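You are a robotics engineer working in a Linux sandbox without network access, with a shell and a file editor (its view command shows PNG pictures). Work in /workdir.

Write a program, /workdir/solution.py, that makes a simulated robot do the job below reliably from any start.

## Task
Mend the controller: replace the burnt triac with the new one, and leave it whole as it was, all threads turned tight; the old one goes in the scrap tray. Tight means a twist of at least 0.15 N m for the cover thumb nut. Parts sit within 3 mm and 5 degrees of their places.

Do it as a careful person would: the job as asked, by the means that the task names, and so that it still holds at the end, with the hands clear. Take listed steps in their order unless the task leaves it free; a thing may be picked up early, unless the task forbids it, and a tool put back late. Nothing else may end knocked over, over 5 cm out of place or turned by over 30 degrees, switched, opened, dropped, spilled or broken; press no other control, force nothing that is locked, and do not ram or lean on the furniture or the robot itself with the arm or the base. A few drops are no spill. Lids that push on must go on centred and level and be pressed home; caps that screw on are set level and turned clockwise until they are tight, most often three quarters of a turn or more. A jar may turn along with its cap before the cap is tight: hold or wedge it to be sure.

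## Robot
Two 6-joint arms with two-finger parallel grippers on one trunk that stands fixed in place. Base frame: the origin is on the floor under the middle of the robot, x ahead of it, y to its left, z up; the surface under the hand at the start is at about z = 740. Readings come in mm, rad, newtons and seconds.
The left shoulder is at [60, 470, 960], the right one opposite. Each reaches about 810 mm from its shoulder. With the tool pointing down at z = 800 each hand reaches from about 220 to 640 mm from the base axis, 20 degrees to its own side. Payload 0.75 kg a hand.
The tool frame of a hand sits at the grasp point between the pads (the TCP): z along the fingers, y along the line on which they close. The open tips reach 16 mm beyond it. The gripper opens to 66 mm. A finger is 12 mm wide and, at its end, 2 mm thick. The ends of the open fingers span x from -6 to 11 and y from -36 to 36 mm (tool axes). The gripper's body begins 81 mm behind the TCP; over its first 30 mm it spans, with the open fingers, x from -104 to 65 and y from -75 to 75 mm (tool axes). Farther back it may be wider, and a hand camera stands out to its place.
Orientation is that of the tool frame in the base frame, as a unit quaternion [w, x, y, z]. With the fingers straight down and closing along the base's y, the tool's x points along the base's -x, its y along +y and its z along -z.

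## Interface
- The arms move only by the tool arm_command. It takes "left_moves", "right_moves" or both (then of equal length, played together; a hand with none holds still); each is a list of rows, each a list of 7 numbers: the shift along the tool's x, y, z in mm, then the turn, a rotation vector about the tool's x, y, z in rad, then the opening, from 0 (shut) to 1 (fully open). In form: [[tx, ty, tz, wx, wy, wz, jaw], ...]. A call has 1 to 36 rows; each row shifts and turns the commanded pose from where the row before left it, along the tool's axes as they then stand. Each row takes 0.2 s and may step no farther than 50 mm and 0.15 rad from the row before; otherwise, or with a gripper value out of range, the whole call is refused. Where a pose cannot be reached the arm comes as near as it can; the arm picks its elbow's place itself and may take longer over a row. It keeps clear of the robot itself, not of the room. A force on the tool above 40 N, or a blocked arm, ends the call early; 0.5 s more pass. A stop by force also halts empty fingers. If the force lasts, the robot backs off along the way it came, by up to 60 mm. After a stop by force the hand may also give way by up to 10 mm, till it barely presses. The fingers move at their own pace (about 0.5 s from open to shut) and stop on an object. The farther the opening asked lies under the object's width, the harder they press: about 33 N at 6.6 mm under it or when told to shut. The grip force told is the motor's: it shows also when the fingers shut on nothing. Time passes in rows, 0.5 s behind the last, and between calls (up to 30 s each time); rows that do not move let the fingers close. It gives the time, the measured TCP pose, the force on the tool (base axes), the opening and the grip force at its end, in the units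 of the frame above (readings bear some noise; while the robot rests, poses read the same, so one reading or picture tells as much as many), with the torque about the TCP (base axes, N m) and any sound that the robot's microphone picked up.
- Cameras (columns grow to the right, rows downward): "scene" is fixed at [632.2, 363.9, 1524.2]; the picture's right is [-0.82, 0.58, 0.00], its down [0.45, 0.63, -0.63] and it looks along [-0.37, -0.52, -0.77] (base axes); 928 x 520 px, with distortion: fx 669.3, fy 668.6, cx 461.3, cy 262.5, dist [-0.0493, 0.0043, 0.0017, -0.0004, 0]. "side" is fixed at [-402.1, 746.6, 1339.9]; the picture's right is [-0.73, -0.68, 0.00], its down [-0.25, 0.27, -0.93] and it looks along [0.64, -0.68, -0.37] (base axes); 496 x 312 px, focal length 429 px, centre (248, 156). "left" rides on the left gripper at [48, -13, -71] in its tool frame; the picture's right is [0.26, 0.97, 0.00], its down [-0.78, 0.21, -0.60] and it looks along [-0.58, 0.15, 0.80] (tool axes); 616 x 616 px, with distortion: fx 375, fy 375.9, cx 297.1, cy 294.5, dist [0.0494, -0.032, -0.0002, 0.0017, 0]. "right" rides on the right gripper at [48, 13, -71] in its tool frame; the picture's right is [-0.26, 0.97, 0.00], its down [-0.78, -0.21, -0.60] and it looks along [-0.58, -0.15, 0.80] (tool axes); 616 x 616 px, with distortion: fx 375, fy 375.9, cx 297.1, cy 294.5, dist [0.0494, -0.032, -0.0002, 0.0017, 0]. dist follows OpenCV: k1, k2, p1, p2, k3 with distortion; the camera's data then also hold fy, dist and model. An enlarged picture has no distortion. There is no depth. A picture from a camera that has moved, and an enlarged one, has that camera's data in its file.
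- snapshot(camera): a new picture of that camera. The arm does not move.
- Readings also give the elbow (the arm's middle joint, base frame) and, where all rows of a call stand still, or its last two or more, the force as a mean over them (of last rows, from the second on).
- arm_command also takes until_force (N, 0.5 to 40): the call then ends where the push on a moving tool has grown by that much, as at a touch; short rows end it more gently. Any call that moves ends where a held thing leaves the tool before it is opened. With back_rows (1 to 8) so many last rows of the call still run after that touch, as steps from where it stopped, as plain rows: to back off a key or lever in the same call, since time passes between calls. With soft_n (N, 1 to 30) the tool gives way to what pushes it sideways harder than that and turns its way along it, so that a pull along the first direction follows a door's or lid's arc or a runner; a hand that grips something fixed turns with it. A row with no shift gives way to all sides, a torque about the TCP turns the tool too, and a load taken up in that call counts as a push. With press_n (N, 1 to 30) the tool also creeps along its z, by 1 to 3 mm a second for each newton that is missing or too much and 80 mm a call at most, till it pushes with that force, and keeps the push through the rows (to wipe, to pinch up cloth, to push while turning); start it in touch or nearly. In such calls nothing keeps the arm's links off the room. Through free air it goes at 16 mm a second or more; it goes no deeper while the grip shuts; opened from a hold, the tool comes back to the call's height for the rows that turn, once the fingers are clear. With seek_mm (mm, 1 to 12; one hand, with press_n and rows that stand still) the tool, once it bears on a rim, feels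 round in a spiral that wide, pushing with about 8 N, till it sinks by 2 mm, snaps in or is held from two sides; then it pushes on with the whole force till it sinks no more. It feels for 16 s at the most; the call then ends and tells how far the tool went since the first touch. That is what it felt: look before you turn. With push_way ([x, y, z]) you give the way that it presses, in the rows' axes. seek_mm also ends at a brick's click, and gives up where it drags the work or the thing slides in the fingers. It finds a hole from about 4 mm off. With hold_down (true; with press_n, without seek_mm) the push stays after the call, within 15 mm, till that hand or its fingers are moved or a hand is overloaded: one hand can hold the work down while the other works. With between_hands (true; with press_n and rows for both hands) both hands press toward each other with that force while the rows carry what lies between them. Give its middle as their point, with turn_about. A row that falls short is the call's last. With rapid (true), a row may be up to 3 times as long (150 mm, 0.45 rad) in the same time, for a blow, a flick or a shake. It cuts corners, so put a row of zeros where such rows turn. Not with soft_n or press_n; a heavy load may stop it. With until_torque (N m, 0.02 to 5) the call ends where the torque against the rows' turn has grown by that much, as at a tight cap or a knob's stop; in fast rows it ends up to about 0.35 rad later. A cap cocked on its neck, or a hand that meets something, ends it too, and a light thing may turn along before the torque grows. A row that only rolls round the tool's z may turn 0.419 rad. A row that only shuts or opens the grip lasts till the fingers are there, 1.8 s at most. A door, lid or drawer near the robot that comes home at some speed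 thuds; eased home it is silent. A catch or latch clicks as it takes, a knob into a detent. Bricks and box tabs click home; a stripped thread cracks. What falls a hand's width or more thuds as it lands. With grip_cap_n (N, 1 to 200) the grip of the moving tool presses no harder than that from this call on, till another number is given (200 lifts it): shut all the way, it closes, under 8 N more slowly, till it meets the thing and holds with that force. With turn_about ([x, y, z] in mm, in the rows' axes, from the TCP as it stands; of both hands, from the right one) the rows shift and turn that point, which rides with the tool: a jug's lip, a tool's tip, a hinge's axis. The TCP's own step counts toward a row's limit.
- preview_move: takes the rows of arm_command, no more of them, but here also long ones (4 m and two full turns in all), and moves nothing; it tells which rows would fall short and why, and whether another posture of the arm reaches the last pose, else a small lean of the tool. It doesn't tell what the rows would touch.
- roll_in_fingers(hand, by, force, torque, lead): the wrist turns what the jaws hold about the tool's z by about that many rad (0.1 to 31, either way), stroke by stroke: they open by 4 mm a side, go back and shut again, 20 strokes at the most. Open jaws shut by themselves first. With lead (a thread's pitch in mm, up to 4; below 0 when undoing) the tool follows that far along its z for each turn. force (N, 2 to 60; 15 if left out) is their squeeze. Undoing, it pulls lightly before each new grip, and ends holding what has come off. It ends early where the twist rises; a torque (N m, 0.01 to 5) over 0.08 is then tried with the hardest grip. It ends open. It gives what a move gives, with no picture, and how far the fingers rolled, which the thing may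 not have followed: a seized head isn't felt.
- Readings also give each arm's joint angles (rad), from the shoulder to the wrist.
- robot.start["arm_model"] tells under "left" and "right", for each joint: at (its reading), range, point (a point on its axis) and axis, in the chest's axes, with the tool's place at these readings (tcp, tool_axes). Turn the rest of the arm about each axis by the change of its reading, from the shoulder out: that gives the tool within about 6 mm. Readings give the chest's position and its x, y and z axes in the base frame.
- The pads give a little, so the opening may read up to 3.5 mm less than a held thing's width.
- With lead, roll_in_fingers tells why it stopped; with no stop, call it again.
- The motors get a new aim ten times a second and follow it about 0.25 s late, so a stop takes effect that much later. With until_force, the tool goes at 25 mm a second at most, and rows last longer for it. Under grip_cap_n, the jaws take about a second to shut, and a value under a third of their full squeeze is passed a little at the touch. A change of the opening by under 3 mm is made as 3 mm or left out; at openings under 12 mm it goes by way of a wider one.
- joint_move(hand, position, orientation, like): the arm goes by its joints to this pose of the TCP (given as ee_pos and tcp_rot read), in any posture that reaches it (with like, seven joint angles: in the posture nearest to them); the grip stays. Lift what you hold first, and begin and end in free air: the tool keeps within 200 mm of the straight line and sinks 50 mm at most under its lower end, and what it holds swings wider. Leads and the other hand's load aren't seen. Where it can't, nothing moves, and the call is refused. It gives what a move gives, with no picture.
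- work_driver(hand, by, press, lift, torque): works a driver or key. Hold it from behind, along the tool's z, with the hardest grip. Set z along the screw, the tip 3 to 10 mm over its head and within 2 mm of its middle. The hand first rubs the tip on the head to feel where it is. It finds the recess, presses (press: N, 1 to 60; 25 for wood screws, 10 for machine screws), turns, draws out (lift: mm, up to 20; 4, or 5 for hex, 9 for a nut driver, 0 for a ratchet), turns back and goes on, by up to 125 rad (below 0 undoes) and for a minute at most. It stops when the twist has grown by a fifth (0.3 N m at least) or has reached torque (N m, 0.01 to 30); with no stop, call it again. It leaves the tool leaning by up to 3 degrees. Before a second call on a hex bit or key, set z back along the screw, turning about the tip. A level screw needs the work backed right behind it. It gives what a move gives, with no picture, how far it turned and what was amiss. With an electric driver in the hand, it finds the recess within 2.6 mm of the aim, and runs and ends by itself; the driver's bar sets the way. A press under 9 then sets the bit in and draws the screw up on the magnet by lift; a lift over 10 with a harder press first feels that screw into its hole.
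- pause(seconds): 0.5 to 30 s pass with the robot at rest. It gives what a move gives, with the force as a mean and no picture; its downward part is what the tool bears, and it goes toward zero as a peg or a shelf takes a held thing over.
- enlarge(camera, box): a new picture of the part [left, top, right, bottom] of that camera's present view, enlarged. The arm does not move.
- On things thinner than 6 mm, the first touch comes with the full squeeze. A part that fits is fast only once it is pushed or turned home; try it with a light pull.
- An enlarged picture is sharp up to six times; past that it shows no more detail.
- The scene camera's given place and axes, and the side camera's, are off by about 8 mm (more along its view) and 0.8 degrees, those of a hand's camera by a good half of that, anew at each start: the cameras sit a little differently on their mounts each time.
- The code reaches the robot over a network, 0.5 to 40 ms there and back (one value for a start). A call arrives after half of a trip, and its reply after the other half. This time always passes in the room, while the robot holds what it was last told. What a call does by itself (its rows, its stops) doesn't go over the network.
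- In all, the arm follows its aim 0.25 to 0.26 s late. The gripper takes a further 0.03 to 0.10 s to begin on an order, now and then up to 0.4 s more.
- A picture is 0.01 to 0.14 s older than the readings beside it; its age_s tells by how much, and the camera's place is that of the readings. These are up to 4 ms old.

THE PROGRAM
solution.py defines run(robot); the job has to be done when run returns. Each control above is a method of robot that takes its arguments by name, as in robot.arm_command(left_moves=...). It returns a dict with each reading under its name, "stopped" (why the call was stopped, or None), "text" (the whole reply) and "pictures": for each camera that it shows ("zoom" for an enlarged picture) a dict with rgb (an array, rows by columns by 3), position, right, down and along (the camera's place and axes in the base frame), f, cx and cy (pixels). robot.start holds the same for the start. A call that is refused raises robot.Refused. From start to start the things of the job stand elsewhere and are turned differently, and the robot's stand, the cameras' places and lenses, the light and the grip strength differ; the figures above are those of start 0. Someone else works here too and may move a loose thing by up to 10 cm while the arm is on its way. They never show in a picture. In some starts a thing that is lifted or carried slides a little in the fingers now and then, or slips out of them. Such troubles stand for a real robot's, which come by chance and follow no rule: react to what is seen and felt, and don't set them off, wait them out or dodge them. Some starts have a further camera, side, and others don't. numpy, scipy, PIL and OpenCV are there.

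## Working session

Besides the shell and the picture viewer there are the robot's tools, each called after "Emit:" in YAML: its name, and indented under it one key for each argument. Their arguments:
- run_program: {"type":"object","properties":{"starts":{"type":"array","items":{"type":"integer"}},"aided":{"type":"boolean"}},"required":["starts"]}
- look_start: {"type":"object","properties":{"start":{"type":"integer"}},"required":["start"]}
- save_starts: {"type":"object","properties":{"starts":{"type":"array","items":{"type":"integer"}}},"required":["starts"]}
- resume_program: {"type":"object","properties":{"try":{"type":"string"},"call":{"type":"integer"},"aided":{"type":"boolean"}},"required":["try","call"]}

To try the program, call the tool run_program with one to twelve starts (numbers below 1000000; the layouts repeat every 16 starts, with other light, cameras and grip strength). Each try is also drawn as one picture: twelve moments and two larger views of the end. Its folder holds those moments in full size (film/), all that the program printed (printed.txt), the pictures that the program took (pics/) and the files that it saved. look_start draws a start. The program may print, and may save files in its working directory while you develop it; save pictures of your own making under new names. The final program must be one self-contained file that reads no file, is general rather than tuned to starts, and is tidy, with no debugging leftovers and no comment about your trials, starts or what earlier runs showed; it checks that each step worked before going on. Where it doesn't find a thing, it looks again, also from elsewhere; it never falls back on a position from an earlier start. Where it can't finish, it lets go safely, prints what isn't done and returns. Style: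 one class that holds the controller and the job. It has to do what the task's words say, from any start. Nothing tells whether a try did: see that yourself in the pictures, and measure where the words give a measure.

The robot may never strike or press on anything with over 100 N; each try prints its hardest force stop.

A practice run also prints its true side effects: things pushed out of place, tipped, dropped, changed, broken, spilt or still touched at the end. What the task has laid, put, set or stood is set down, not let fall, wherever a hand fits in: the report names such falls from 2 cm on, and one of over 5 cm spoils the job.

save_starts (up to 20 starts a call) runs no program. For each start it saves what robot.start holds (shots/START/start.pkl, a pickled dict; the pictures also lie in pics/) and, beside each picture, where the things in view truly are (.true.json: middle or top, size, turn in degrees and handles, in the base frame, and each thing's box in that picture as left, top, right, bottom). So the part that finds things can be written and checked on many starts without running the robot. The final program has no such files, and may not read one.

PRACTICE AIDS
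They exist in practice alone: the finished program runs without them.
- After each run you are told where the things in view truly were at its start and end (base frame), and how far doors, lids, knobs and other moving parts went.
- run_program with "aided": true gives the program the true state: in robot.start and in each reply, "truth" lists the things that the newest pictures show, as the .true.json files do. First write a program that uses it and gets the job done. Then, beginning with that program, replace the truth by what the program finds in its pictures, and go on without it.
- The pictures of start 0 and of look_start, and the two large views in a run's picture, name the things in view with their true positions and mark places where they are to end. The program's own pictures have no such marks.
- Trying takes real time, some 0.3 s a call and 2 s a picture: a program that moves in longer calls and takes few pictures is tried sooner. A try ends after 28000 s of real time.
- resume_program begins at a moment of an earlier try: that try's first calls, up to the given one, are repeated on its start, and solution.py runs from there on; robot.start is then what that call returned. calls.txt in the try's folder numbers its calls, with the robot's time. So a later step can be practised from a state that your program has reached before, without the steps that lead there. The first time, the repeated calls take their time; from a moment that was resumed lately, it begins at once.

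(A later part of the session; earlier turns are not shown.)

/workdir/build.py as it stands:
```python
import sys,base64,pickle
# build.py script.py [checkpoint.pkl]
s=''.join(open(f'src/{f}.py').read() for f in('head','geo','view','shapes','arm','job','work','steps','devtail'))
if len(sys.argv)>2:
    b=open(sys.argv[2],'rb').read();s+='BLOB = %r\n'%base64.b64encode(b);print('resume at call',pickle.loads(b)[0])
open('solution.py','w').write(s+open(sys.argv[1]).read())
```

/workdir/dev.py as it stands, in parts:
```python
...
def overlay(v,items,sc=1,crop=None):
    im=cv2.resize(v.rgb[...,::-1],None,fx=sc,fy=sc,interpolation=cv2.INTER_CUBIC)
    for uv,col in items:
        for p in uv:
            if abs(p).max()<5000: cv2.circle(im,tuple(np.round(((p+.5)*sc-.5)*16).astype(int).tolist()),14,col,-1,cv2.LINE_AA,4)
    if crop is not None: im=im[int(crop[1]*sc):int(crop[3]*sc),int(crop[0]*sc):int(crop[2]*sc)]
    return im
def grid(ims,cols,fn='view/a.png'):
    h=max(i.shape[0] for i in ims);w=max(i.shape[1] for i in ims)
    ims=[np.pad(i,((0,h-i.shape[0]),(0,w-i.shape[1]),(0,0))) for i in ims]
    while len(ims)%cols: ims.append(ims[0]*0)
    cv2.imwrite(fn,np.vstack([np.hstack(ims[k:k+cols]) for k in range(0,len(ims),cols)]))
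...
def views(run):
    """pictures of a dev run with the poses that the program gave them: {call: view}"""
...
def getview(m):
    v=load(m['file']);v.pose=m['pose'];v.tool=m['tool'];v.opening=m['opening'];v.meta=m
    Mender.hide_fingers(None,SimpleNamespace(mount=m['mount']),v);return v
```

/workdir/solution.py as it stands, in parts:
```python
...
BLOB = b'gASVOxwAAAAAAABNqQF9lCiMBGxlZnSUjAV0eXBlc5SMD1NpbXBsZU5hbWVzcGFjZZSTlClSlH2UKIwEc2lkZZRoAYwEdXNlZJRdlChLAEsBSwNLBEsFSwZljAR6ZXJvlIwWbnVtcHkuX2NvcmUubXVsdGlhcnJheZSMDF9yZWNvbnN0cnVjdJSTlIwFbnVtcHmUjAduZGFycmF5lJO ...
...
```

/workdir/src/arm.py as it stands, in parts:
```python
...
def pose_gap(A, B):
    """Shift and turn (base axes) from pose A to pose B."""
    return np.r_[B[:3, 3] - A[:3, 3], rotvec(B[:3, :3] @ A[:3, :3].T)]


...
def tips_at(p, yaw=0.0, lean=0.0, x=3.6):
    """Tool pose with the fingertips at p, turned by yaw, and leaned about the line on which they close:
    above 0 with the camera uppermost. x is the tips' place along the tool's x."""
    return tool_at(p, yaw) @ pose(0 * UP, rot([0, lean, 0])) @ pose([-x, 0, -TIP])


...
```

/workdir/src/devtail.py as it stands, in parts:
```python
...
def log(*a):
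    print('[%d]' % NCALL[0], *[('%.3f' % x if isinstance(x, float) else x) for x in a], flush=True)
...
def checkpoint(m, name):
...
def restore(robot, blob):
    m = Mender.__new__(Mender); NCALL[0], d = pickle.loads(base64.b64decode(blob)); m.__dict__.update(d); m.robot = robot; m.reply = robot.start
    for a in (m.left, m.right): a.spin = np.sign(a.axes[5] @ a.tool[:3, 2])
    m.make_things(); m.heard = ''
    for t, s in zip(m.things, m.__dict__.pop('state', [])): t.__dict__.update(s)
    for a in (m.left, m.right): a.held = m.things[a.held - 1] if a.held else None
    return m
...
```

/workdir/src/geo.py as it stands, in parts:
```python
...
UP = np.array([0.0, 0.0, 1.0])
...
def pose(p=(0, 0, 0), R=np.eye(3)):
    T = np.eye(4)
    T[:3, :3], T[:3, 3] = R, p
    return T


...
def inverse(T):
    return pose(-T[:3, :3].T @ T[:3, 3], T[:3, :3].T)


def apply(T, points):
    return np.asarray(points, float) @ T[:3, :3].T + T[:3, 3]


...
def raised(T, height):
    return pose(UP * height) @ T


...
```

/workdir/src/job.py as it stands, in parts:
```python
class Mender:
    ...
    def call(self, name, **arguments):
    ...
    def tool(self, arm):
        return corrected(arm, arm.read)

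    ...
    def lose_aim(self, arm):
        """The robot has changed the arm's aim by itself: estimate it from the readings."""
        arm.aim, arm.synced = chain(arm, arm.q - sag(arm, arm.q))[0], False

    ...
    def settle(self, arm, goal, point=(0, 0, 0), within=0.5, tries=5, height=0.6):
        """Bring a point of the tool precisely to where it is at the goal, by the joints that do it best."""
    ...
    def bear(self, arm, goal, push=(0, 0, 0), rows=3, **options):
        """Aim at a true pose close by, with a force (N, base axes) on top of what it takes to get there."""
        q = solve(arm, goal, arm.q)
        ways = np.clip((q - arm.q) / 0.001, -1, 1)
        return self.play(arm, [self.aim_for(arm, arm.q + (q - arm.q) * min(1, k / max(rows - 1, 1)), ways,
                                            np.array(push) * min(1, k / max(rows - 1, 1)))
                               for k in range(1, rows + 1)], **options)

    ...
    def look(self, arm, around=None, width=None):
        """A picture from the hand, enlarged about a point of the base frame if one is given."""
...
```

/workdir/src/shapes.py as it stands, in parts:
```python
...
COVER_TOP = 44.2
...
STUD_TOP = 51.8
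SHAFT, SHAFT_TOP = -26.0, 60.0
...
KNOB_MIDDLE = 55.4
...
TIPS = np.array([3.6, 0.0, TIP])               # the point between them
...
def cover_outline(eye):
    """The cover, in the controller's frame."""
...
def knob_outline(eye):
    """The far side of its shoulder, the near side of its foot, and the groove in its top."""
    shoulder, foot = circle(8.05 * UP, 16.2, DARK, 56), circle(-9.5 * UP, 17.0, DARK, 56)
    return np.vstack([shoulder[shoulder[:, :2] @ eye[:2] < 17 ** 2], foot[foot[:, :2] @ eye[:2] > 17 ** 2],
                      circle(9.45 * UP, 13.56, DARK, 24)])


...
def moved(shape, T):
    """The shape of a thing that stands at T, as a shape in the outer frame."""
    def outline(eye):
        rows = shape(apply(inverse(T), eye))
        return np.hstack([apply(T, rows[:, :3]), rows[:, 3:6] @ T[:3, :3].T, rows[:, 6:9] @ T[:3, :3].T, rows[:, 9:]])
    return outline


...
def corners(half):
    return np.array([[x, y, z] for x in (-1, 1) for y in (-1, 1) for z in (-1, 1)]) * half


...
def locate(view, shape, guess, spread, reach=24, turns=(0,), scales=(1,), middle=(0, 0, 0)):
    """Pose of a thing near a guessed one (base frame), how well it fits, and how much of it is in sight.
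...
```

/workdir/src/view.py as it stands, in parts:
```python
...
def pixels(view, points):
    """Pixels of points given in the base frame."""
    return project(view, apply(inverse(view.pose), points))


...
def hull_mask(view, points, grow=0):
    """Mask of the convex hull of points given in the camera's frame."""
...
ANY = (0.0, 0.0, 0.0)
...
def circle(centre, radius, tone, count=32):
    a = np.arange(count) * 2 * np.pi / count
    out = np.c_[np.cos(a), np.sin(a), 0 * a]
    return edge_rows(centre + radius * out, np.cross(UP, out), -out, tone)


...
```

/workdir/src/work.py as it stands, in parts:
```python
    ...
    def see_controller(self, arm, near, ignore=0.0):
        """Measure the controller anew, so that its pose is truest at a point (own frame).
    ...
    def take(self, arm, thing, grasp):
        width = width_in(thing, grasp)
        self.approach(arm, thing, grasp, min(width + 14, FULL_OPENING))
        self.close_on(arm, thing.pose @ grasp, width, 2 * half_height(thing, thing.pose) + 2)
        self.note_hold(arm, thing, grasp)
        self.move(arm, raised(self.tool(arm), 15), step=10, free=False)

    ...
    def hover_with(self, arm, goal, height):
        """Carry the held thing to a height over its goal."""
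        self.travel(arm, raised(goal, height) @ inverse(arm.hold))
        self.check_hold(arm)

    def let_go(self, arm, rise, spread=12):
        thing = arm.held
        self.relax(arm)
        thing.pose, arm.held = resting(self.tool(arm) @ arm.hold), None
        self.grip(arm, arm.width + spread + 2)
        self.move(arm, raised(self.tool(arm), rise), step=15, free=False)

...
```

View /workdir/view/a.png

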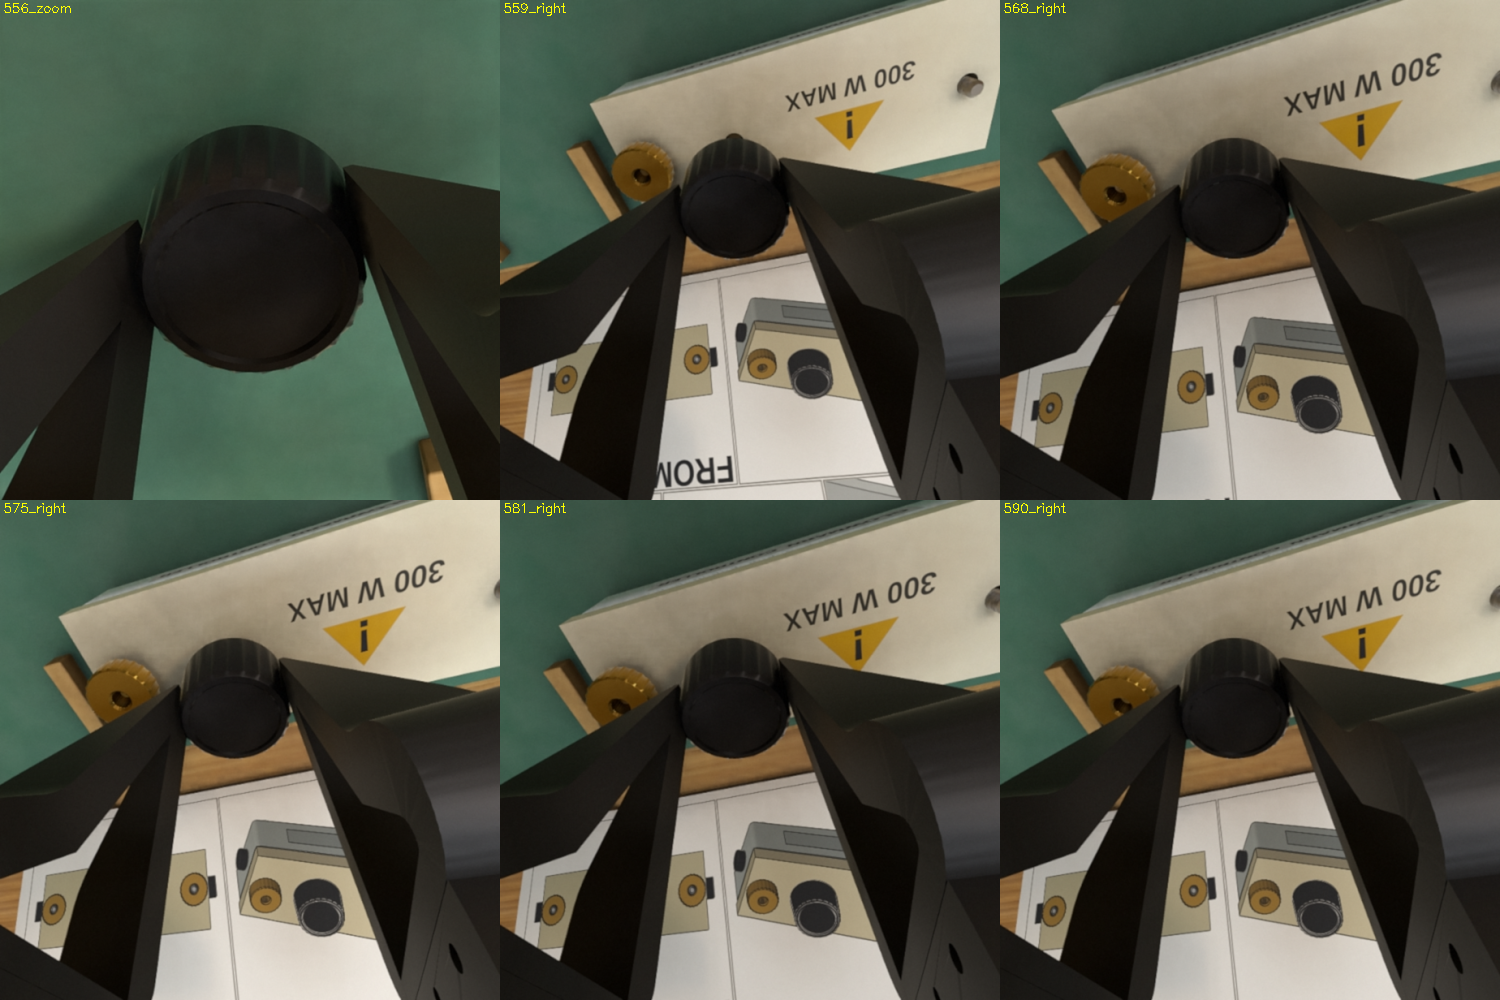

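```bash
cd /workdir; cat > a24.py <<'E'
from dev import *
V=views('runs/029_start0')
print({k:(m['file'].split('/')[-1],m['held']) for k,m in V.items()})
ims=[]
for n in (493,502,508,514,523):
    m=V[n]; v=getview(m)
    clear=v.hidden.copy()
    v.hidden=v.hidden+hull_mask(v,apply(inverse(m['mount'])@m['hold'],corners(np.array([17,17,9.5])+2)))
    f=locate(v,cover_outline,m['box'],[4,4,2,.01,.01,.04],30,(0,-.05,.05))
    f2=locate(v,cover_outline,m['box'],[4,4,4,.04,.04,.04],30,(0,-.05,.05))
    v.hidden=clear
    k=locate(v,moved(knob_outline,pose(-TIPS)@m['hold']),v.tool@pose(TIPS),[4,.3,3,.01,.2,.01],20,middle=m['hold'][:3,3]-TIPS)
    K=k.pose@pose(-TIPS)@m['hold']
    print(n,'cover',round(f.fit,2),pose_gap(m['box'],f.pose)*[1,1,1,57,57,57],pose_gap(m['box'],f2.pose)*[1,1,1,57,57,57],'knob',round(k.fit,2),apply(inverse(f.pose),K[:3,3])-[0,SHAFT,KNOB_MIDDLE],apply(inverse(f2.pose),K[:3,3])-[0,SHAFT,KNOB_MIDDLE],'mech',apply(inverse(f.pose)@v.tool,m['hold'][:3,3])-[0,SHAFT,KNOB_MIDDLE])
    rows=cover_outline(apply(inverse(f.pose),v.pose[:3,3])); r2=knob_outline(apply(inverse(K),v.pose[:3,3]))
    ims.append(overlay(v,[(pixels(v,apply(f.pose,rows[:,:3])),(0,0,255)),(pixels(v,apply(K,r2[:,:3])),(0,255,0)),(pixels(v,apply(f.pose,circle([0,SHAFT,COVER_TOP],3,ANY)[:,:3])),(255,255,0)),(pixels(v,apply(f.pose,circle([0,66,STUD_TOP],2,ANY)[:,:3])),(255,255,0))],2,(0,0,616,330)))
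grid(ims[:1]+ims[-1:],1)
E
python3 a24.py
```

```text
{432: ('496_right.png', None), 439: ('504_right.png', None), 448: ('513_right.png', None), 475: ('541_right.png', None), 478: ('544_zoom.png', None), 490: ('556_zoom.png', 'knob'), 492: ('558_zoom.png', 'knob'), 493: ('559_right.png', 'knob'), 502: ('568_right.png', 'knob'), 508: ('575_right.png', 'knob'), 514: ('581_right.png', 'knob'), 523: ('590_right.png', 'knob'), 531: ('598_right.png', 'knob'), 535: ('602_right.png', None)}
493 cover 0.94 [ 0.18  1.18 -0.81  0.02 -0.15 -1.17] [ 0.25  1.16 -0.81 -0.01 -0.24 -1.17] knob 0.8 [ 2.25  0.22 35.55] [ 2.31  0.2  35.54] mech [ 1.17  0.32 35.39]
502 cover 0.94 [-0.82 -1.67 -0.21 -0.02 -0.16 -0.02] [-0.65 -1.73 -0.24 -0.13 -0.36 -0.03] knob 0.84 [ 6.81  2.02 14.12] [ 6.89  1.96 14.08] mech [ 5.67  2.12 13.63]
508 cover 0.95 [-0.96 -1.62 -0.32 -0.03 -0.13 -0.02] [-0.73 -1.7  -0.36 -0.16 -0.4  -0.04] knob 0.78 [ 4.47  1.21 13.98] [ 4.57  1.13 13.95] mech [ 3.55  1.36 13.46]
514 cover 0.95 [-0.76 -1.69 -0.42 -0.03 -0.11 -0.03] [-0.63 -1.73 -0.44 -0.1  -0.26 -0.04] knob 0.76 [ 1.63  3.08 14.37] [ 1.69  3.04 14.36] mech [ 0.71  3.23 13.83]
523 cover 0.95 [-0.87 -1.39 -0.34 -0.01 -0.09 -0.02] [-0.75 -1.43 -0.36 -0.08 -0.22 -0.03] knob 0.76 [ 2.02  1.8  13.83] [ 2.07  1.76 13.82] mech [ 1.09  1.94 13.26]
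```

View /workdir/view/a.png

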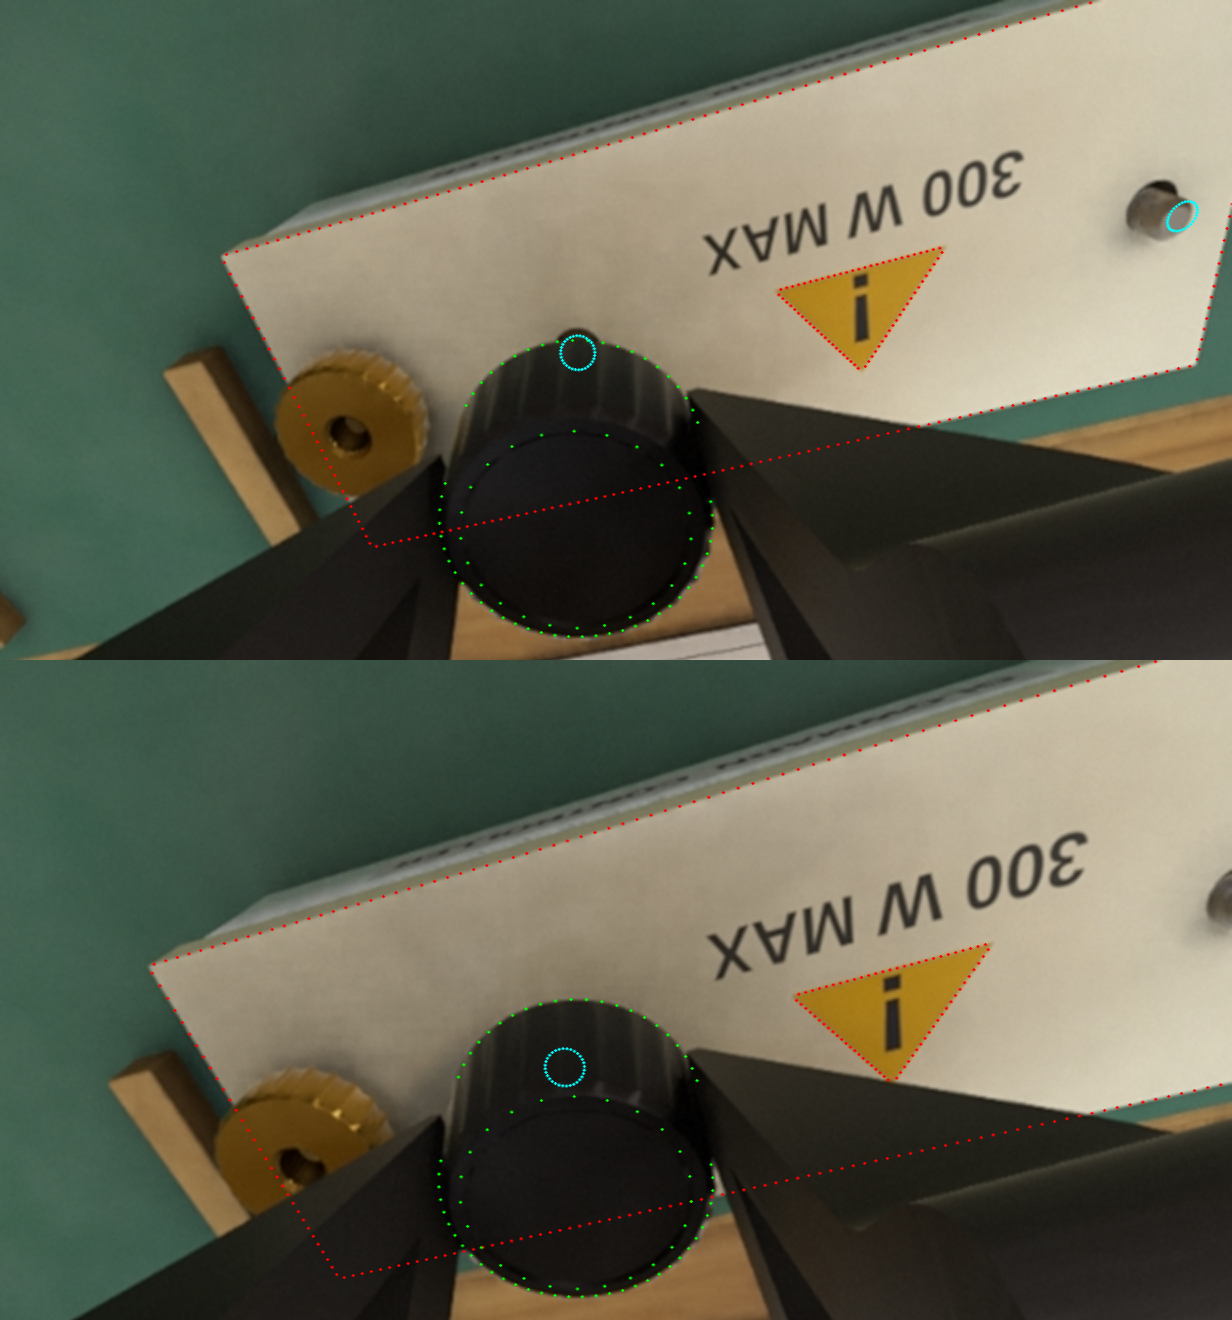

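```bash
cd /workdir; cat > e22.py <<'E'
def run(robot):
    m = restore(robot, BLOB)
    a = m.right
    def tr(): log([(t['name'][:8], t['centre'], t['yaw'], t['tilt']) for t in m.reply['truth'] if t['name'][:5] in ('black',) or 'hous' in t['name']])
    knob = m.knob; knob.pose = pose([358, -240, m.level + 9.5])
    m.take(a, knob, tips_at([0,0,-2.5], 0, 0, 3.6))
    m.hover_with(a, m.box @ knob.seat, 34); m.see_controller(a, [0, SHAFT, 55])
    def gap(tag): log(tag, pose_gap(m.box @ knob.seat, m.tool(a) @ a.hold) * [1,1,1,57,57,57], a.force, a.opening)
    def T(off): return pose([*off, 0]) @ m.box @ knob.seat @ inverse(a.hold)
    for off in ((0, 0), (1.0, 0), (0, -1.2), (-1.5, 0), (0, 0)):
        for k in range(3):
            m.settle(a, raised(T(off), 18), a.hold[:3,3], 0.4, 4); m.see_controller(a, [0, SHAFT, 55]); gap('over')
            if np.hypot(*pose_gap(T(off) @ a.hold, m.tool(a) @ a.hold)[:2]) < 0.6: break
        for z in (13, 8): m.bear(a, raised(T(off), z), -1*UP, 4); gap('down')
        box = m.box; m.see_controller(a, [0, SHAFT, 55]); gap('seen'); tr(); m.box = box
        if off == (0, 0) and 'first' in m.heard: break
        m.heard += 'first'
        m.bear(a, raised(T(off), 19), 0*UP, 5)
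    checkpoint(m, 'knob')
    if pose_gap(m.box @ knob.seat, m.tool(a) @ a.hold)[2] > 11.5:
        r = m.call('arm_command', right_moves=[[0,0,0,0,0,0,0]]*2, press_n=10, seek_mm=3); log(r['text'][:400]); m.lose_aim(a); gap('seek')
        m.see_controller(a, [0, SHAFT, 55]); gap('seen'); tr()
    if pose_gap(m.box @ knob.seat, m.tool(a) @ a.hold)[2] < 11.5:
      for F in (0, 4, 8, 14, 20, 26, 30):
        m.bear(a, T((0,0)), -F*UP); gap('push %d' % F)
        if 'snap' in m.heard: break
    m.look(a); tr(); m.let_go(a, 30); m.look(a); tr()
E
python3 build.py e22.py runs/029_start0/ck_tight.pkl
```

```text
resume at call 476
```

Emit:
resume_program:
  try: "029_start0"
  call: 476
  aided: true

```text
start 0: the program ran to its end; ended at 668 s after 80 calls; force stops 0; side effects: none; picture: runs/030_start0/film.png
truly, at the start (base frame, mm): cream cover middle [444.0, -97.0, 790.0], turned -90.0 degrees; triac middle [312.0, 59.0, 759.0], turned 140.0 degrees; cover thumb nut middle [444.0, -31.0, 801.0], turned -90.0 degrees; cover thumb nut middle [444.0, -163.0, 801.0], turned -90.0 degrees; black controller knob middle [444.0, -123.0, 807.0], turned -90.0 degrees; scrap tray top [412.0, 108.0, 755.0], turned -8.0 degrees; scrap tray middle [412.0, 108.0, 760.0], turned -8.0 degrees; controller housing middle [444.0, -97.0, 781.0], turned -90.0 degrees; green project board middle [399.0, -97.0, 751.0], turned -90.0 degrees; controller leaflet middle [648.0, -118.0, 873.0], turned -90.0 degrees
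truly, at the end (base frame, mm): cream cover middle [440.0, -96.0, 790.0], turned -90.0 degrees; cover thumb nut middle [350.0, -128.0, 757.0], turned 176.0 degrees; cover thumb nut middle [440.0, -162.0, 801.0], turned 122.0 degrees; black controller knob middle [440.0, -122.0, 807.0], turned -91.0 degrees; burnt triac middle [413.0, 112.0, 766.0], turned -91.0 degrees; scrap tray top [412.0, 108.0, 755.0], turned -8.0 degrees; controller housing middle [440.0, -96.0, 781.0], turned -91.0 degrees; green project board middle [400.0, -96.0, 751.0], turned -90.0 degrees; controller leaflet middle [648.0, -118.0, 873.0], turned -90.0 degrees; scrap tray middle [412.0, 108.0, 760.0], turned -8.0 degrees; blue t-shirt middle [603.0, 434.0, 786.0], its own corners (two of the hem, then the upper outer ends) [[561.0, 336.0, 742.0], [579.0, 368.0, 741.0], [642.0, 337.0, 770.0], [629.0, 338.0, 744.0]], the middle of its top edge [624.0, 493.0, 819.0], 12% lying open
4 -0.11] [-0.3 -0.1 -0.6] 32.000
[535] down [-0.44  0.5  13.47  0.15 -0.15 -0.13] [0.2 0.7 1.6] 32.000
[536] down [ 0.1   0.37 12.77  0.11 -0.27  0.03] [-0.8 -2.2  9.7] 32.000
[537] controller 0.953 0.550 [ 0.27 -0.32  0.01 -0.04 -0.17 -0.03]
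[537] seen [ 0.    0.65 12.75  0.11 -0.27  0.06] [-0.8 -2.2  9.7] 32.000
[537] [('black co', [439.0, -121.0, 819.0], -91.0, 0), ('controll', [440.0, -96.0, 781.0], -91.0, 0)]
[540] settled 2 [-0.39 -0.1  -0.9   3.55  2.83 -1.35]
[541] controller 0.943 0.567 [ 0.22 -0.36  0.09 -0.02 -0.14  0.  ]
[541] over [ 0.29  0.44 18.8  -0.2  -0.16  0.07] [-2.2 -2.3  0.2] 32.000
[542] down [-0.51  0.21 12.67  0.03 -0.26  0.05] [1.2 0.4 2.1] 32.000
[543] down [ 0.31  0.28 12.17 -0.04  0.06 -0.08] [-8.5 -6.9  7.6] 32.000
[544] controller 0.952 0.544 [ 0.17  0.14 -0.02 -0.04 -0.17 -0.01]
[544] seen [ 0.3   0.09 12.17 -0.04  0.06 -0.07] [-8.5 -6.9  7.6] 32.000
[544] [('black co', [440.0, -122.0, 818.0], -91.0, 0), ('controll', [440.0, -96.0, 781.0], -91.0, 0)]
[544] CHECKPOINT knob t 651.400
[545] !! stopped in row 2 (right hand): it sank and bears again, or is held from two sides; the commanded pose is now the measured one []
[545] time_s: 659.6
left_ee_pos: [324.3, 237.0, 951.7]
left_tcp_rot: [-0.002, -0.003, 1.0, -0.005]
left_contact_force: [-1.0, 0.0, 0.5]
left_mean force: [-0.09, 0.1, 0.07]
left_moment: [0.02, 0.0, -0.02]
left_grip_width: 28.8
left_grip_force: 0.1
left_joint angles: [0.717, 0.038, 0.0, 1.894, 0.01, 1.206, 0.719]
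left_elbow: [113.1, 423.0, 1258.0]
right_ee_pos: [445.6, -125.7, 819.1]
right_tcp_rot: [0.001
[545] seek [ 0.92 -0.22  1.58  1.06 -0.64  0.34] [-0.8  0.1  4.2] 32.000
[546] controller 0.949 0.508 [ 0.31  0.36 -0.4  -0.01 -0.1   0.  ]
[546] seen [ 0.7  -0.58  1.98  1.06 -0.64  0.34] [-0.8  0.1  4.2] 32.000
[546] [('black co', [440.0, -122.0, 808.0], -90.0, 1), ('controll', [440.0, -96.0, 781.0], -91.0, 0)]
[547] push 0 [ 0.82 -0.48  1.94 -0.19  0.   -0.29] [-5.6 -5.2  4.3] 32.000
[548] push 4 [ 0.87 -0.51  1.72  0.08 -0.29 -0.17] [ 0.2 -0.1 11.5] 32.000
[549] push 8 [ 0.93 -0.45  1.73 -0.08 -0.13 -0.06] [-5.4 -5.5 12.9] 32.000
[550] push 14 [ 1.04 -0.57  1.54 -0.08 -0.13  0.11] [-1.  -2.3 19.2] 32.000
[551] !! None ['heard: snap']
[551] push 20 [ 1.11 -0.48  0.53 -0.19  0.   -0.12] [-2.5 -3.7 24.9] 32.000
[552] [('black co', [440.0, -122.0, 807.0], -91.0, 0), ('controll', [440.0, -96.0, 781.0], -91.0, 0)]
[556] [('black co', [440.0, -122.0, 807.0], -91.0, 0), ('controll', [440.0, -96.0, 781.0], -91.0, 0)]
```

```bash
cd /workdir; grep -v '^left_\|^right_\|settled' runs/030_start0/printed.txt | cut -c1-200 | head -60
```

```text
[478] sight knob 0.863 1.000 [-0.34  0.24 -1.82  0.1   0.05  0.  ]
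[486] gripped 32.000
[489] hold knob 0.841 0.787 [-0.58 -0.09 -1.33  0.22 -0.08 -0.02]
[490] controller 0.942 0.671 [-0.21  0.47 -0.73  0.02 -0.15 -1.22]
[494] controller 0.942 0.564 [-0.76 -0.93 -0.08 -0.04 -0.18  0.05]
[494] over [ 0.84  0.69 18.39 -0.24 -0.43  0.05] [-0.1  0.8  0.6] 32.000
[499] controller 0.937 0.567 [ 0.11  0.21 -0.25 -0.01 -0.19 -0.03]
[499] over [-0.16  0.35 19.65 -0.28 -0.08 -0.01] [-0.9  0.  -0.3] 32.000
[500] down [ 0.35  0.42 12.8   0.04 -0.18 -0.17] [0.6 0.1 5.9] 32.000
[501] down [ 0.47  0.43 12.67  0.11 -0.26 -0.17] [-2.8 -2.6 10.9] 32.000
[502] controller 0.946 0.547 [ 0.54 -0.23 -0.09 -0.01 -0.14  0.01]
[502] seen [ 0.06  0.65 12.76  0.11 -0.26 -0.18] [-2.8 -2.6 10.9] 32.000
[502] [('black co', [440.0, -121.0, 819.0], -91.0, 0), ('controll', [440.0, -96.0, 781.0], -91.0, 0)]
[508] controller 0.919 0.560 [ 0.21 -0.39 -0.09 -0.05 -0.22  0.04]
[508] over [ 2.33  1.16 17.71 -0.36 -0.15 -0.01] [ 0.8  0.9 -0.8] 32.000
[513] controller 0.925 0.567 [ 0.61  0.37  0.48  0.04 -0.24  0.01]
[513] over [ 0.4  -0.12 20.09 -0.73  0.59 -0.11] [-3.1 -1.9  0. ] 32.000
[518] controller 0.930 0.557 [-0.01 -0.29 -0.41 -0.04 -0.25 -0.02]
[518] over [ 2.04 -0.75 18.88 -1.09  0.27  0.08] [-1.9 -2.  -1.4] 32.000
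[519] down [ 1.32  1.48 13.87  0.18 -0.35 -0.03] [ 3.9  3.7 -0.3] 32.000
[520] down [ 1.5   1.4  13.78  0.26 -0.28 -0.08] [-3.  -2.3  8.7] 32.000
[521] controller 0.953 0.550 [ 0.21 -0.21 -0.16 -0.02 -0.16  0.  ]
[521] seen [ 1.45  1.58 13.93  0.26 -0.28 -0.08] [-3.  -2.3  8.7] 32.000
[521] [('black co', [441.0, -121.0, 820.0], -91.0, 0), ('controll', [440.0, -96.0, 781.0], -91.0, 0)]
[524] controller 0.930 0.560 [ 0.15 -0.02  0.01 -0.04 -0.18 -0.01]
[524] over [-0.23 -1.28 17.52 -0.81  0.67  0.1 ] [-3.6 -2.4  1.1] 32.000
[525] down [ 0.91 -0.1  12.56 -0.05 -0.1   0.09] [ 3.8  4.  -0.7] 32.000
[526] down [ 1.14 -0.11 12.25  0.26 -0.28  0.11] [-0.4  0.  10.7] 32.000
[527] controller 0.934 0.544 [ 0.4  -0.01 -0.12 -0.02 -0.12 -0.01]
[527] seen [ 0.86 -0.12 12.36  0.26 -0.28  0.11] [-0.4  0.  10.7] 32.000
[527] [('black co', [440.0, -122.0, 819.0], -90.0, 0), ('controll', [440.0, -96.0, 781.0], -91.0, 0)]
[534] controller 0.943 0.567 [ 0.1   0.29 -0.01 -0.01 -0.14  0.01]
[534] over [-1.82 -0.01 18.19  0.08  0.24 -0.11] [-0.3 -0.1 -0.6] 32.000
[535] down [-0.44  0.5  13.47  0.15 -0.15 -0.13] [0.2 0.7 1.6] 32.000
[536] down [ 0.1   0.37 12.77  0.11 -0.27  0.03] [-0.8 -2.2  9.7] 32.000
[537] controller 0.953 0.550 [ 0.27 -0.32  0.01 -0.04 -0.17 -0.03]
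[537] seen [ 0.    0.65 12.75  0.11 -0.27  0.06] [-0.8 -2.2  9.7] 32.000
[537] [('black co', [439.0, -121.0, 819.0], -91.0, 0), ('controll', [440.0, -96.0, 781.0], -91.0, 0)]
[541] controller 0.943 0.567 [ 0.22 -0.36  0.09 -0.02 -0.14  0.  ]
[541] over [ 0.29  0.44 18.8  -0.2  -0.16  0.07] [-2.2 -2.3  0.2] 32.000
[542] down [-0.51  0.21 12.67  0.03 -0.26  0.05] [1.2 0.4 2.1] 32.000
[543] down [ 0.31  0.28 12.17 -0.04  0.06 -0.08] [-8.5 -6.9  7.6] 32.000
[544] controller 0.952 0.544 [ 0.17  0.14 -0.02 -0.04 -0.17 -0.01]
[544] seen [ 0.3   0.09 12.17 -0.04  0.06 -0.07] [-8.5 -6.9  7.6] 32.000
[544] [('black co', [440.0, -122.0, 818.0], -91.0, 0), ('controll', [440.0, -96.0, 781.0], -91.0, 0)]
[544] CHECKPOINT knob t 651.400
[545] !! stopped in row 2 (right hand): it sank and bears again, or is held from two sides; the commanded pose is now the measured one []
[545] time_s: 659.6
[545] seek [ 0.92 -0.22  1.58  1.06 -0.64  0.34] [-0.8  0.1  4.2] 32.000
[546] controller 0.949 0.508 [ 0.31  0.36 -0.4  -0.01 -0.1   0.  ]
[546] seen [ 0.7  -0.58  1.98  1.06 -0.64  0.34] [-0.8  0.1  4.2] 32.000
[546] [('black co', [440.0, -122.0, 808.0], -90.0, 1), ('controll', [440.0, -96.0, 781.0], -91.0, 0)]
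[547] push 0 [ 0.82 -0.48  1.94 -0.19  0.   -0.29] [-5.6 -5.2  4.3] 32.000
[548] push 4 [ 0.87 -0.51  1.72  0.08 -0.29 -0.17] [ 0.2 -0.1 11.5] 32.000
[549] push 8 [ 0.93 -0.45  1.73 -0.08 -0.13 -0.06] [-5.4 -5.5 12.9] 32.000
[550] push 14 [ 1.04 -0.57  1.54 -0.08 -0.13  0.11] [-1.  -2.3 19.2] 32.000
[551] !! None ['heard: snap']
[551] push 20 [ 1.11 -0.48  0.53 -0.19  0.   -0.12] [-2.5 -3.7 24.9] 32.000
[552] [('black co', [440.0, -122.0, 807.0], -91.0, 0), ('controll', [440.0, -96.0, 781.0], -91.0, 0)]
[556] [('black co', [440.0, -122.0, 807.0], -91.0, 0), ('controll', [440.0, -96.0, 781.0], -91.0, 0)]
```

```bash
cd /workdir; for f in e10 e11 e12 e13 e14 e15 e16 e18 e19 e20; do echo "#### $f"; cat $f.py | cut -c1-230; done
```

```text
#### e10
def run(robot):
    m = restore(robot, BLOB)
    a, b = m.right, m.left
    y = -66
    p = apply(m.box, [0, y, COVER_TOP + 3.5 + TIP])
    for k in range(13):
        m.roll(a, 2.75 - a.q[5])
        T = m.tool(a); yaw = yaw_of(T[:3,:3] @ DOWN)
        m.settle(a, tool_at(p + [0,0,0.875*k], yaw), within=0.8, tries=2)
        m.relax(a)
        m.grip(a, 0)
        m.roll(a, -5.5); show(m, a, 'rolled')
        T = m.tool(a)
        if k >= 6:
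            m.bear(a, pose([0,0,4]) @ T); show(m, a, 'up')
            m.look(a); truth(m, 'nut', 'housing')
            t = [t for t in m.reply.get('truth') or []]
            m.bear(a, T); show(m, a, 'down')
        checkpoint(m, 'n%d' % k)
        m.grip(a, 38)
#### e11
def run(robot):
    m = restore(robot, BLOB)
    a, b = m.right, m.left
    def at(p, yaw, lean=(0,0,0)): return m.box @ tool_at(p, yaw, lean)
    def put(p, yaw):
        m.move(a, pose([0,0,35]) @ m.tool(a), step=10)
        m.roll(a, 0.5 - a.q[5])
        T = at(p, yaw)
        m.move(a, pose([0,0,80]) @ T, pose([0,0,8]) @ T); m.settle(a, pose([0,0,8]) @ T, within=1)
        m.bear(a, pose([0,0,-1]) @ T, (0,0,-2)); show(m, a, 'set'); m.relax(a)
        m.grip(a, 38); m.move(a, pose([0,0,90]) @ T)
    put([-95, -80, 3.5 + TIP], 0)
    y = 66
    m.move(a, at([0,y,110], 0))
    v = m.look(a)
    def shape(eye): return np.vstack([cover_outline(eye), moved(nut_outline, pose([0, 66, COVER_TOP]))(eye)])
    f = locate(v, shape, m.box, [3,3,3,.01,.01,.02]); log('box', f.fit, f.seen, pose_gap(m.box, f.pose))
    p = apply(f.pose, [0, y, COVER_TOP + 3.5 + TIP])
    m.move(a, tool_at(p), step=10)
    for k in range(7):
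        m.roll(a, 2.85 - a.q[5])
        T = m.tool(a); yaw = yaw_of(T[:3,:3] @ DOWN)
        m.settle(a, tool_at(p + [0,0,0.875*k], yaw), within=0.8, tries=2)
        m.relax(a)
        m.grip(a, 0)
        m.roll(a, -5.7); show(m, a, 'rolled')
        if k < 6: m.grip(a, 38)
    put([-95, -30, 3.5 + TIP], 0)
    m.move(a, at([0,20,130], np.pi/2), opening=66)
    m.move(a, at([0,0,100], np.pi/2))
    v = m.look(a)
    f = locate(v, cover_outline, m.box, [3,3,3,.01,.01,.02]); log('box', f.fit, f.seen, pose_gap(m.box, f.pose))
    m.box = flat(apply(f.pose,[0,0,44]), yaw_of(f.pose)) @ pose([0,0,-44])
    checkpoint(m, 'cover')
    T = at([0,0,37+TIP], np.pi/2) @ pose([-3.6,0,0])
    m.settle(a, pose([0,0,15]) @ T); m.move(a, T, step=5); m.settle(a, T); m.relax(a); m.look(a)
    m.grip(a, 0); show(m, a, 'gripped')
    for z in (4, 8, 14, 20):
        m.bear(a, pose([0,0,z]) @ T); show(m, a, 'up')
    m.look(a)
    m.move(a, pose([0,0,50]) @ T)
    m.move(a, pose([15,-172,50]) @ T, pose([15,-172,-15]) @ T); m.look(a)
    for z in (-20, -24):
        m.bear(a, pose([15,-172,z]) @ T, (0,0,-2)); show(m, a, 'set')
    m.relax(a); m.grip(a, 66); m.move(a, pose([15,-172,60]) @ T); m.look(a)
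    checkpoint(m, 'open')
    for p, yaw, lean in (([0,0,130],0,(0,0,0)), ([0,20,90],0,(0,0,0)), ([-20,20,70],0,(0,-.3,0)), ([0,10,100],np.pi/2,(0,0,0)), ([0,10,80],-np.pi/2,(0,0,0)), ([20,10,110],0,(0,.3,0))):
        m.move(a, at(p, yaw, lean)); m.look(a); truth(m, 'triac'); m.look(a, apply(m.box, [0,22,25]), 70)
#### e12
def run(robot):
    m = restore(robot, BLOB)
    a, b = m.right, m.left
    def at(p, yaw, lean=(0,0,0)): return m.box @ tool_at(p, yaw, lean) @ pose([-3.6, 0, -TIP])
    def see(arm):
        f = locate(m.look(arm), housing_outline, m.box, [3,3,3,.01,.01,.02]); log('box', f.fit, f.seen, pose_gap(m.box, f.pose))
        m.box = flat(apply(f.pose,[0,15,30]), yaw_of(f.pose)) @ pose([0,-15,-30])
    def right_at(z): return at([0,-10,z], -np.pi/2, (0.56,0,0))
    def left_at(z): return at([0,SOCKET,z], np.pi/2, (-0.6,0,0))
    m.move(a, right_at(110), opening=66); m.move(a, right_at(70)); see(a)
    m.settle(a, right_at(45)); m.move(a, right_at(22), step=8); m.settle(a, right_at(22)); m.relax(a)
    m.grip(a, 0); show(m, a, 'hold'); m.bear(a, pose([0,0,-1]) @ m.tool(a), (0,0,-20), 5); show(m, a, 'hold')
    m.move(b, left_at(130), opening=28); m.move(b, left_at(60)); log(m.reply['stopped'], m.reply['text'][:100]); see(b)
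    m.move(b, left_at(40)); m.settle(b, left_at(40)); m.move(b, left_at(23), step=6); m.settle(b, left_at(23)); m.relax(b); m.look(b)
    m.call('snapshot', camera='scene'); m.call('snapshot', camera='side')
    m.grip(b, 0); show(m, b, 'grip')
    checkpoint(m, 'pull')
    T = m.tool(b)
    for F in (0, 3, 6, 9, 12, 15, 18, 22):
        m.bear(b, pose([0,0,1]) @ T, (0,0,F)); show(m, b, 'pull %d' % F)
        if m.tool(b)[2,3] > T[2,3] + 4: break
    show(m, a); m.look(b); truth(m, 'burnt', 'hous')
    m.move(b, pose([0,0,50]) @ T, step=8); m.look(b); m.look(a); m.look(a, (m.tool(b) @ pose([0,0,TIP]))[:3,3], 60)
    m.move(b, pose([0,80,70]) @ T)
    m.relax(a); m.grip(a, 66); m.move(a, right_at(80))
    checkpoint(m, 'out')
    for p, yaw, lean in (([0,20,70],-np.pi/2,(0.5,0,0)), ([0,0,60],-np.pi/2,(0.1,0,0)), ([20,20,70],0,(0,0,0))):
        m.move(a, at(p, yaw, lean)); m.look(a); m.look(a, apply(m.box, [0,30,12]), 60)
#### e13
def run(robot):
    m = restore(robot, BLOB)
    a, b = m.right, m.left
    m.move(a, tool_at([400,-260,920]))
    def at(p, yaw, lean=(0,0,0)): return tool_at(p, yaw, lean) @ pose([-3.6, 0, -TIP])
    z = m.level
    R = m.tool(b)[:3,:3]
    def tip(p): return pose(p, R) @ pose([-3.6, 0, -TIP])
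    m.move(b, tip([417,105,z+80])); m.look(b)
    m.move(b, tip([417,105,z+28]), step=15); m.settle(b, tip([417,105,z+26]), within=1.5)
    m.bear(b, tip([417,105,z+18]), (0,0,-2)); show(m, b, 'set'); m.relax(b); m.grip(b, 35)
    m.move(b, tip([417,105,z+110])); m.look(b)
    checkpoint(m, 'scrapped')
    c = np.array([317, 56, z + 8])
    for h, yaw, lean in ((120, 0, 0), (50, 0.87, 0), (40, 0.87+np.pi/2, 0), (40, 0.87-np.pi/2, 0), (40, 0.87-np.pi, 0), (40, 0.87, -0.4), (40, 0.87-np.pi, -0.4), (40, 0.87, 0.6)):
        T = tool_at(c, yaw) @ twist([0,0,0,0,lean,0]) @ pose([0,0,-h])
        m.move(b, T, opening=66); m.look(b); m.look(b, c, 60)
#### e14
def run(robot):
    m = restore(robot, BLOB)
    a, b = m.right, m.left
    for t in m.things: t.fitted = False
    for x in (a, b): x.held = None
    m.cover.pose = m.box @ pose([15,-172,STRIP_TOP+4.75])
    m.knob.pose = m.box @ pose([-95,-140,9.3])
    m.nuts[0].pose = m.box @ pose([-95,-80,6.5]); m.nuts[1].pose = m.box @ pose([-95,-30,6.5])
    v = m.look(b); m.new.pose = m.spot(v, m.new); m.tray.pose = m.spot(v, m.tray)
    put = m.put_down
    def put_down(*x):
        put(*x); m.look(b); truth(m, 'triac'); checkpoint(m, 'put%d' % NCALL[0])
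    m.put_down = put_down
    m.fetch_new_triac()
    del m.put_down
    goal = m.box @ m.new.seat
    m.hover_with(b, goal, 40); m.see_controller(b, [0, SOCKET, SOCKET_TOP])
    checkpoint(m, 'over')
#### e15
def run(robot):
    m = restore(robot, BLOB)
    a, b = m.right, m.left
    goal = m.box @ m.new.seat
    T = goal @ inverse(b.hold)
    m.move(b, raised(T, 14), step=12); m.see_controller(b, [0, SOCKET, SOCKET_TOP])
    goal = m.box @ m.new.seat
    T = goal @ inverse(b.hold); P = b.hold[:3,3]
    m.move(b, raised(T, 9), step=4); m.settle(b, raised(T, 9), P, 0.4, 6)
    checkpoint(m, 'hover')
    def gap(tag): log(tag, pose_gap(goal, m.tool(b) @ b.hold) * [1,1,1,57,57,57], b.force, b.opening, m.reply['text'][:0])
    gap('hover')
    m.bear(b, T, 0*UP, 5); gap('down'); truth(m, 'triac')
    for F in (4, 8, 14, 20, 28):
        m.bear(b, T, -F*UP); gap('push %d' % F); log(m.reply['text'][-200:].replace('\n', ' | '))
    m.look(b); truth(m, 'triac', 'hous')
    m.check_hold(b)
    m.let_go(b, 30); m.look(b); truth(m, 'triac', 'hous')
    m.new.fitted = True
    checkpoint(m, 'in')
#### e16
def run(robot):
    m = restore(robot, BLOB)
    a, b = m.right, m.left
    m.travel(b, tool_at([330, 230, 950]))
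    m.travel(a, m.box @ tips_at([0,-25,80], np.pi/2), 66); m.see_controller(a, [0,0,45])
    m.take(a, m.cover, tips_at([0,0,-2.4], np.pi/2))
    goal = m.box @ m.cover.seat
    m.hover_with(a, goal @ pose([-55, -120, 0]), 34); m.see_controller(a, [0, 0, 45], 3.5)
    goal = m.box @ m.cover.seat
    T = goal @ inverse(a.hold)
    m.move(a, raised(T, 34)); m.look(a); m.move(a, raised(T, 29), step=3); m.settle(a, raised(T, 29), TIPS, 0.5, 4)
    checkpoint(m, 'hover')
    def gap(tag): log(tag, pose_gap(goal, m.tool(a) @ a.hold) * [1,1,1,57,57,57], a.force, a.opening)
    for z in (21, 13, 6, 0):
        m.bear(a, raised(T, z), 0*UP, 4); gap('down %d' % z)
    m.bear(a, T, -6*UP); gap('push'); m.check_hold(a)
    m.let_go(a, 40); m.cover.fitted = True; m.see_controller(a, [0, 0, 44]); truth(m, 'cover', 'hous')
    checkpoint(m, 'covered')
    nut = m.nuts[0]
    m.take(a, nut, tips_at([0,0,-2.5], 0, 0, 0))
    goal = m.box @ nut.seat
    m.hover_with(a, goal, 30); m.see_controller(a, [0, -66, 50])
    goal = m.box @ nut.seat
    T = goal @ inverse(a.hold)
    m.move(a, raised(T, 12), step=8); m.settle(a, raised(T, 11), a.hold[:3,3], 0.4, 4)
    checkpoint(m, 'nut')
    m.bear(a, raised(T, 5), 0*UP, 4); gap('down')
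    m.bear(a, raised(T, 5), -5*UP); gap('push'); m.look(a); truth(m, 'nut')
    for k in range(4):
        m.roll(a, 0.5); gap('roll')
    m.check_hold(a); truth(m, 'nut', 'hous')
    m.let_go(a, 30); m.look(a); truth(m, 'nut', 'hous')
#### e18
def run(robot):
    m = restore(robot, BLOB)
    a, b = m.right, m.left
    nut = m.nuts[0]; nut.pose = pose([357.3, -179.9, m.level + 6.5])
    def gap(tag): log(tag, pose_gap(goal, m.tool(a) @ a.hold) * [1,1,1,57,57,57], a.force, a.moment, a.opening, a.q[5])
    m.take_centred(a, nut, tips_at([0,0,-2.5], np.pi/2, 0, 0))
    H = a.hold; m.check_hold(a); a.hold = H
    goal = m.box @ nut.seat
    m.hover_with(a, goal, 30); a.hold = H; m.see_controller(a, [0, -66, 50])
    goal = m.box @ nut.seat
    T = goal @ inverse(a.hold)
    m.move(a, raised(T, 12), step=8); m.settle(a, raised(T, 11), a.hold[:3,3], 0.4, 4)
    checkpoint(m, 'nut')
    m.bear(a, raised(T, 5), 0*UP, 4); gap('down')
    m.bear(a, raised(T, 5), -5*UP); gap('push'); m.look(a); truth(m, 'nut')
    checkpoint(m, 'on')
    for k in range(4):
        m.roll(a, 0.8); gap('roll')
    m.check_hold(a); truth(m, 'nut', 'hous')
    m.let_go(a, 30); m.look(a); truth(m, 'nut', 'hous')
    checkpoint(m, 'off')
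#### e19
def run(robot):
    m = restore(robot, BLOB)
    a, b = m.right, m.left
    m.see_controller(a, [0, -66, 50])
    p = apply(m.box, [0, -66, COVER_TOP + 4.0 + 5 + TIP])
    def regrip(z):
        m.roll(a, -2.85 - a.q[5])
        yaw = yaw_of(m.tool(a)[:3,:3] @ DOWN)
        m.settle(a, tool_at(p - [0,0,z], yaw), (0,0,TIP), within=0.7, tries=3)
        m.relax(a); m.grip(a, 0)
    m.move(a, tool_at(p, yaw_of(m.tool(a)[:3,:3] @ DOWN)), step=10, opening=36)
    for k in range(4):
        regrip(0.9 * k)
        m.roll(a, 5.7); show(m, a, 'rolled'); m.grip(a, 36)
    m.look(a); truth(m, 'nut', 'hous')
    checkpoint(m, 'four')
    for k in range(4, 7):
        regrip(0.9 * k)
        for j in range(14):
            m.roll(a, 0.4); log(k, j, a.q[5], a.moment[2], rotvec((inverse(a.aim) @ a.read)[:3,:3])[2] * 1000)
            if abs(a.moment[2]) > 0.17: break
        m.look(a); truth(m, 'nut', 'hous')
        if j < 13: break
        m.grip(a, 36)
#### e20
def run(robot):
    m = restore(robot, BLOB); NCALL[0] = 472
    a, b = m.right, m.left
    take_readings(a, robot.start); a.jaw = 0.0; q0 = a.q[5]; c = 0
    for j in range(22):
        m.roll(a, 0.06); c += 0.06
        log(j, 'cmd', c, 'q', a.q[5] - q0, 'M', a.moment, a.force, a.opening)
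        if j % 3 == 2:
            m.look(a); log([(t['name'][:8], t['centre'], t['yaw']) for t in m.reply['truth'] if ('nut' in t['name'] and t['centre'][0] > 400) or 'hous' in t['name']])
```

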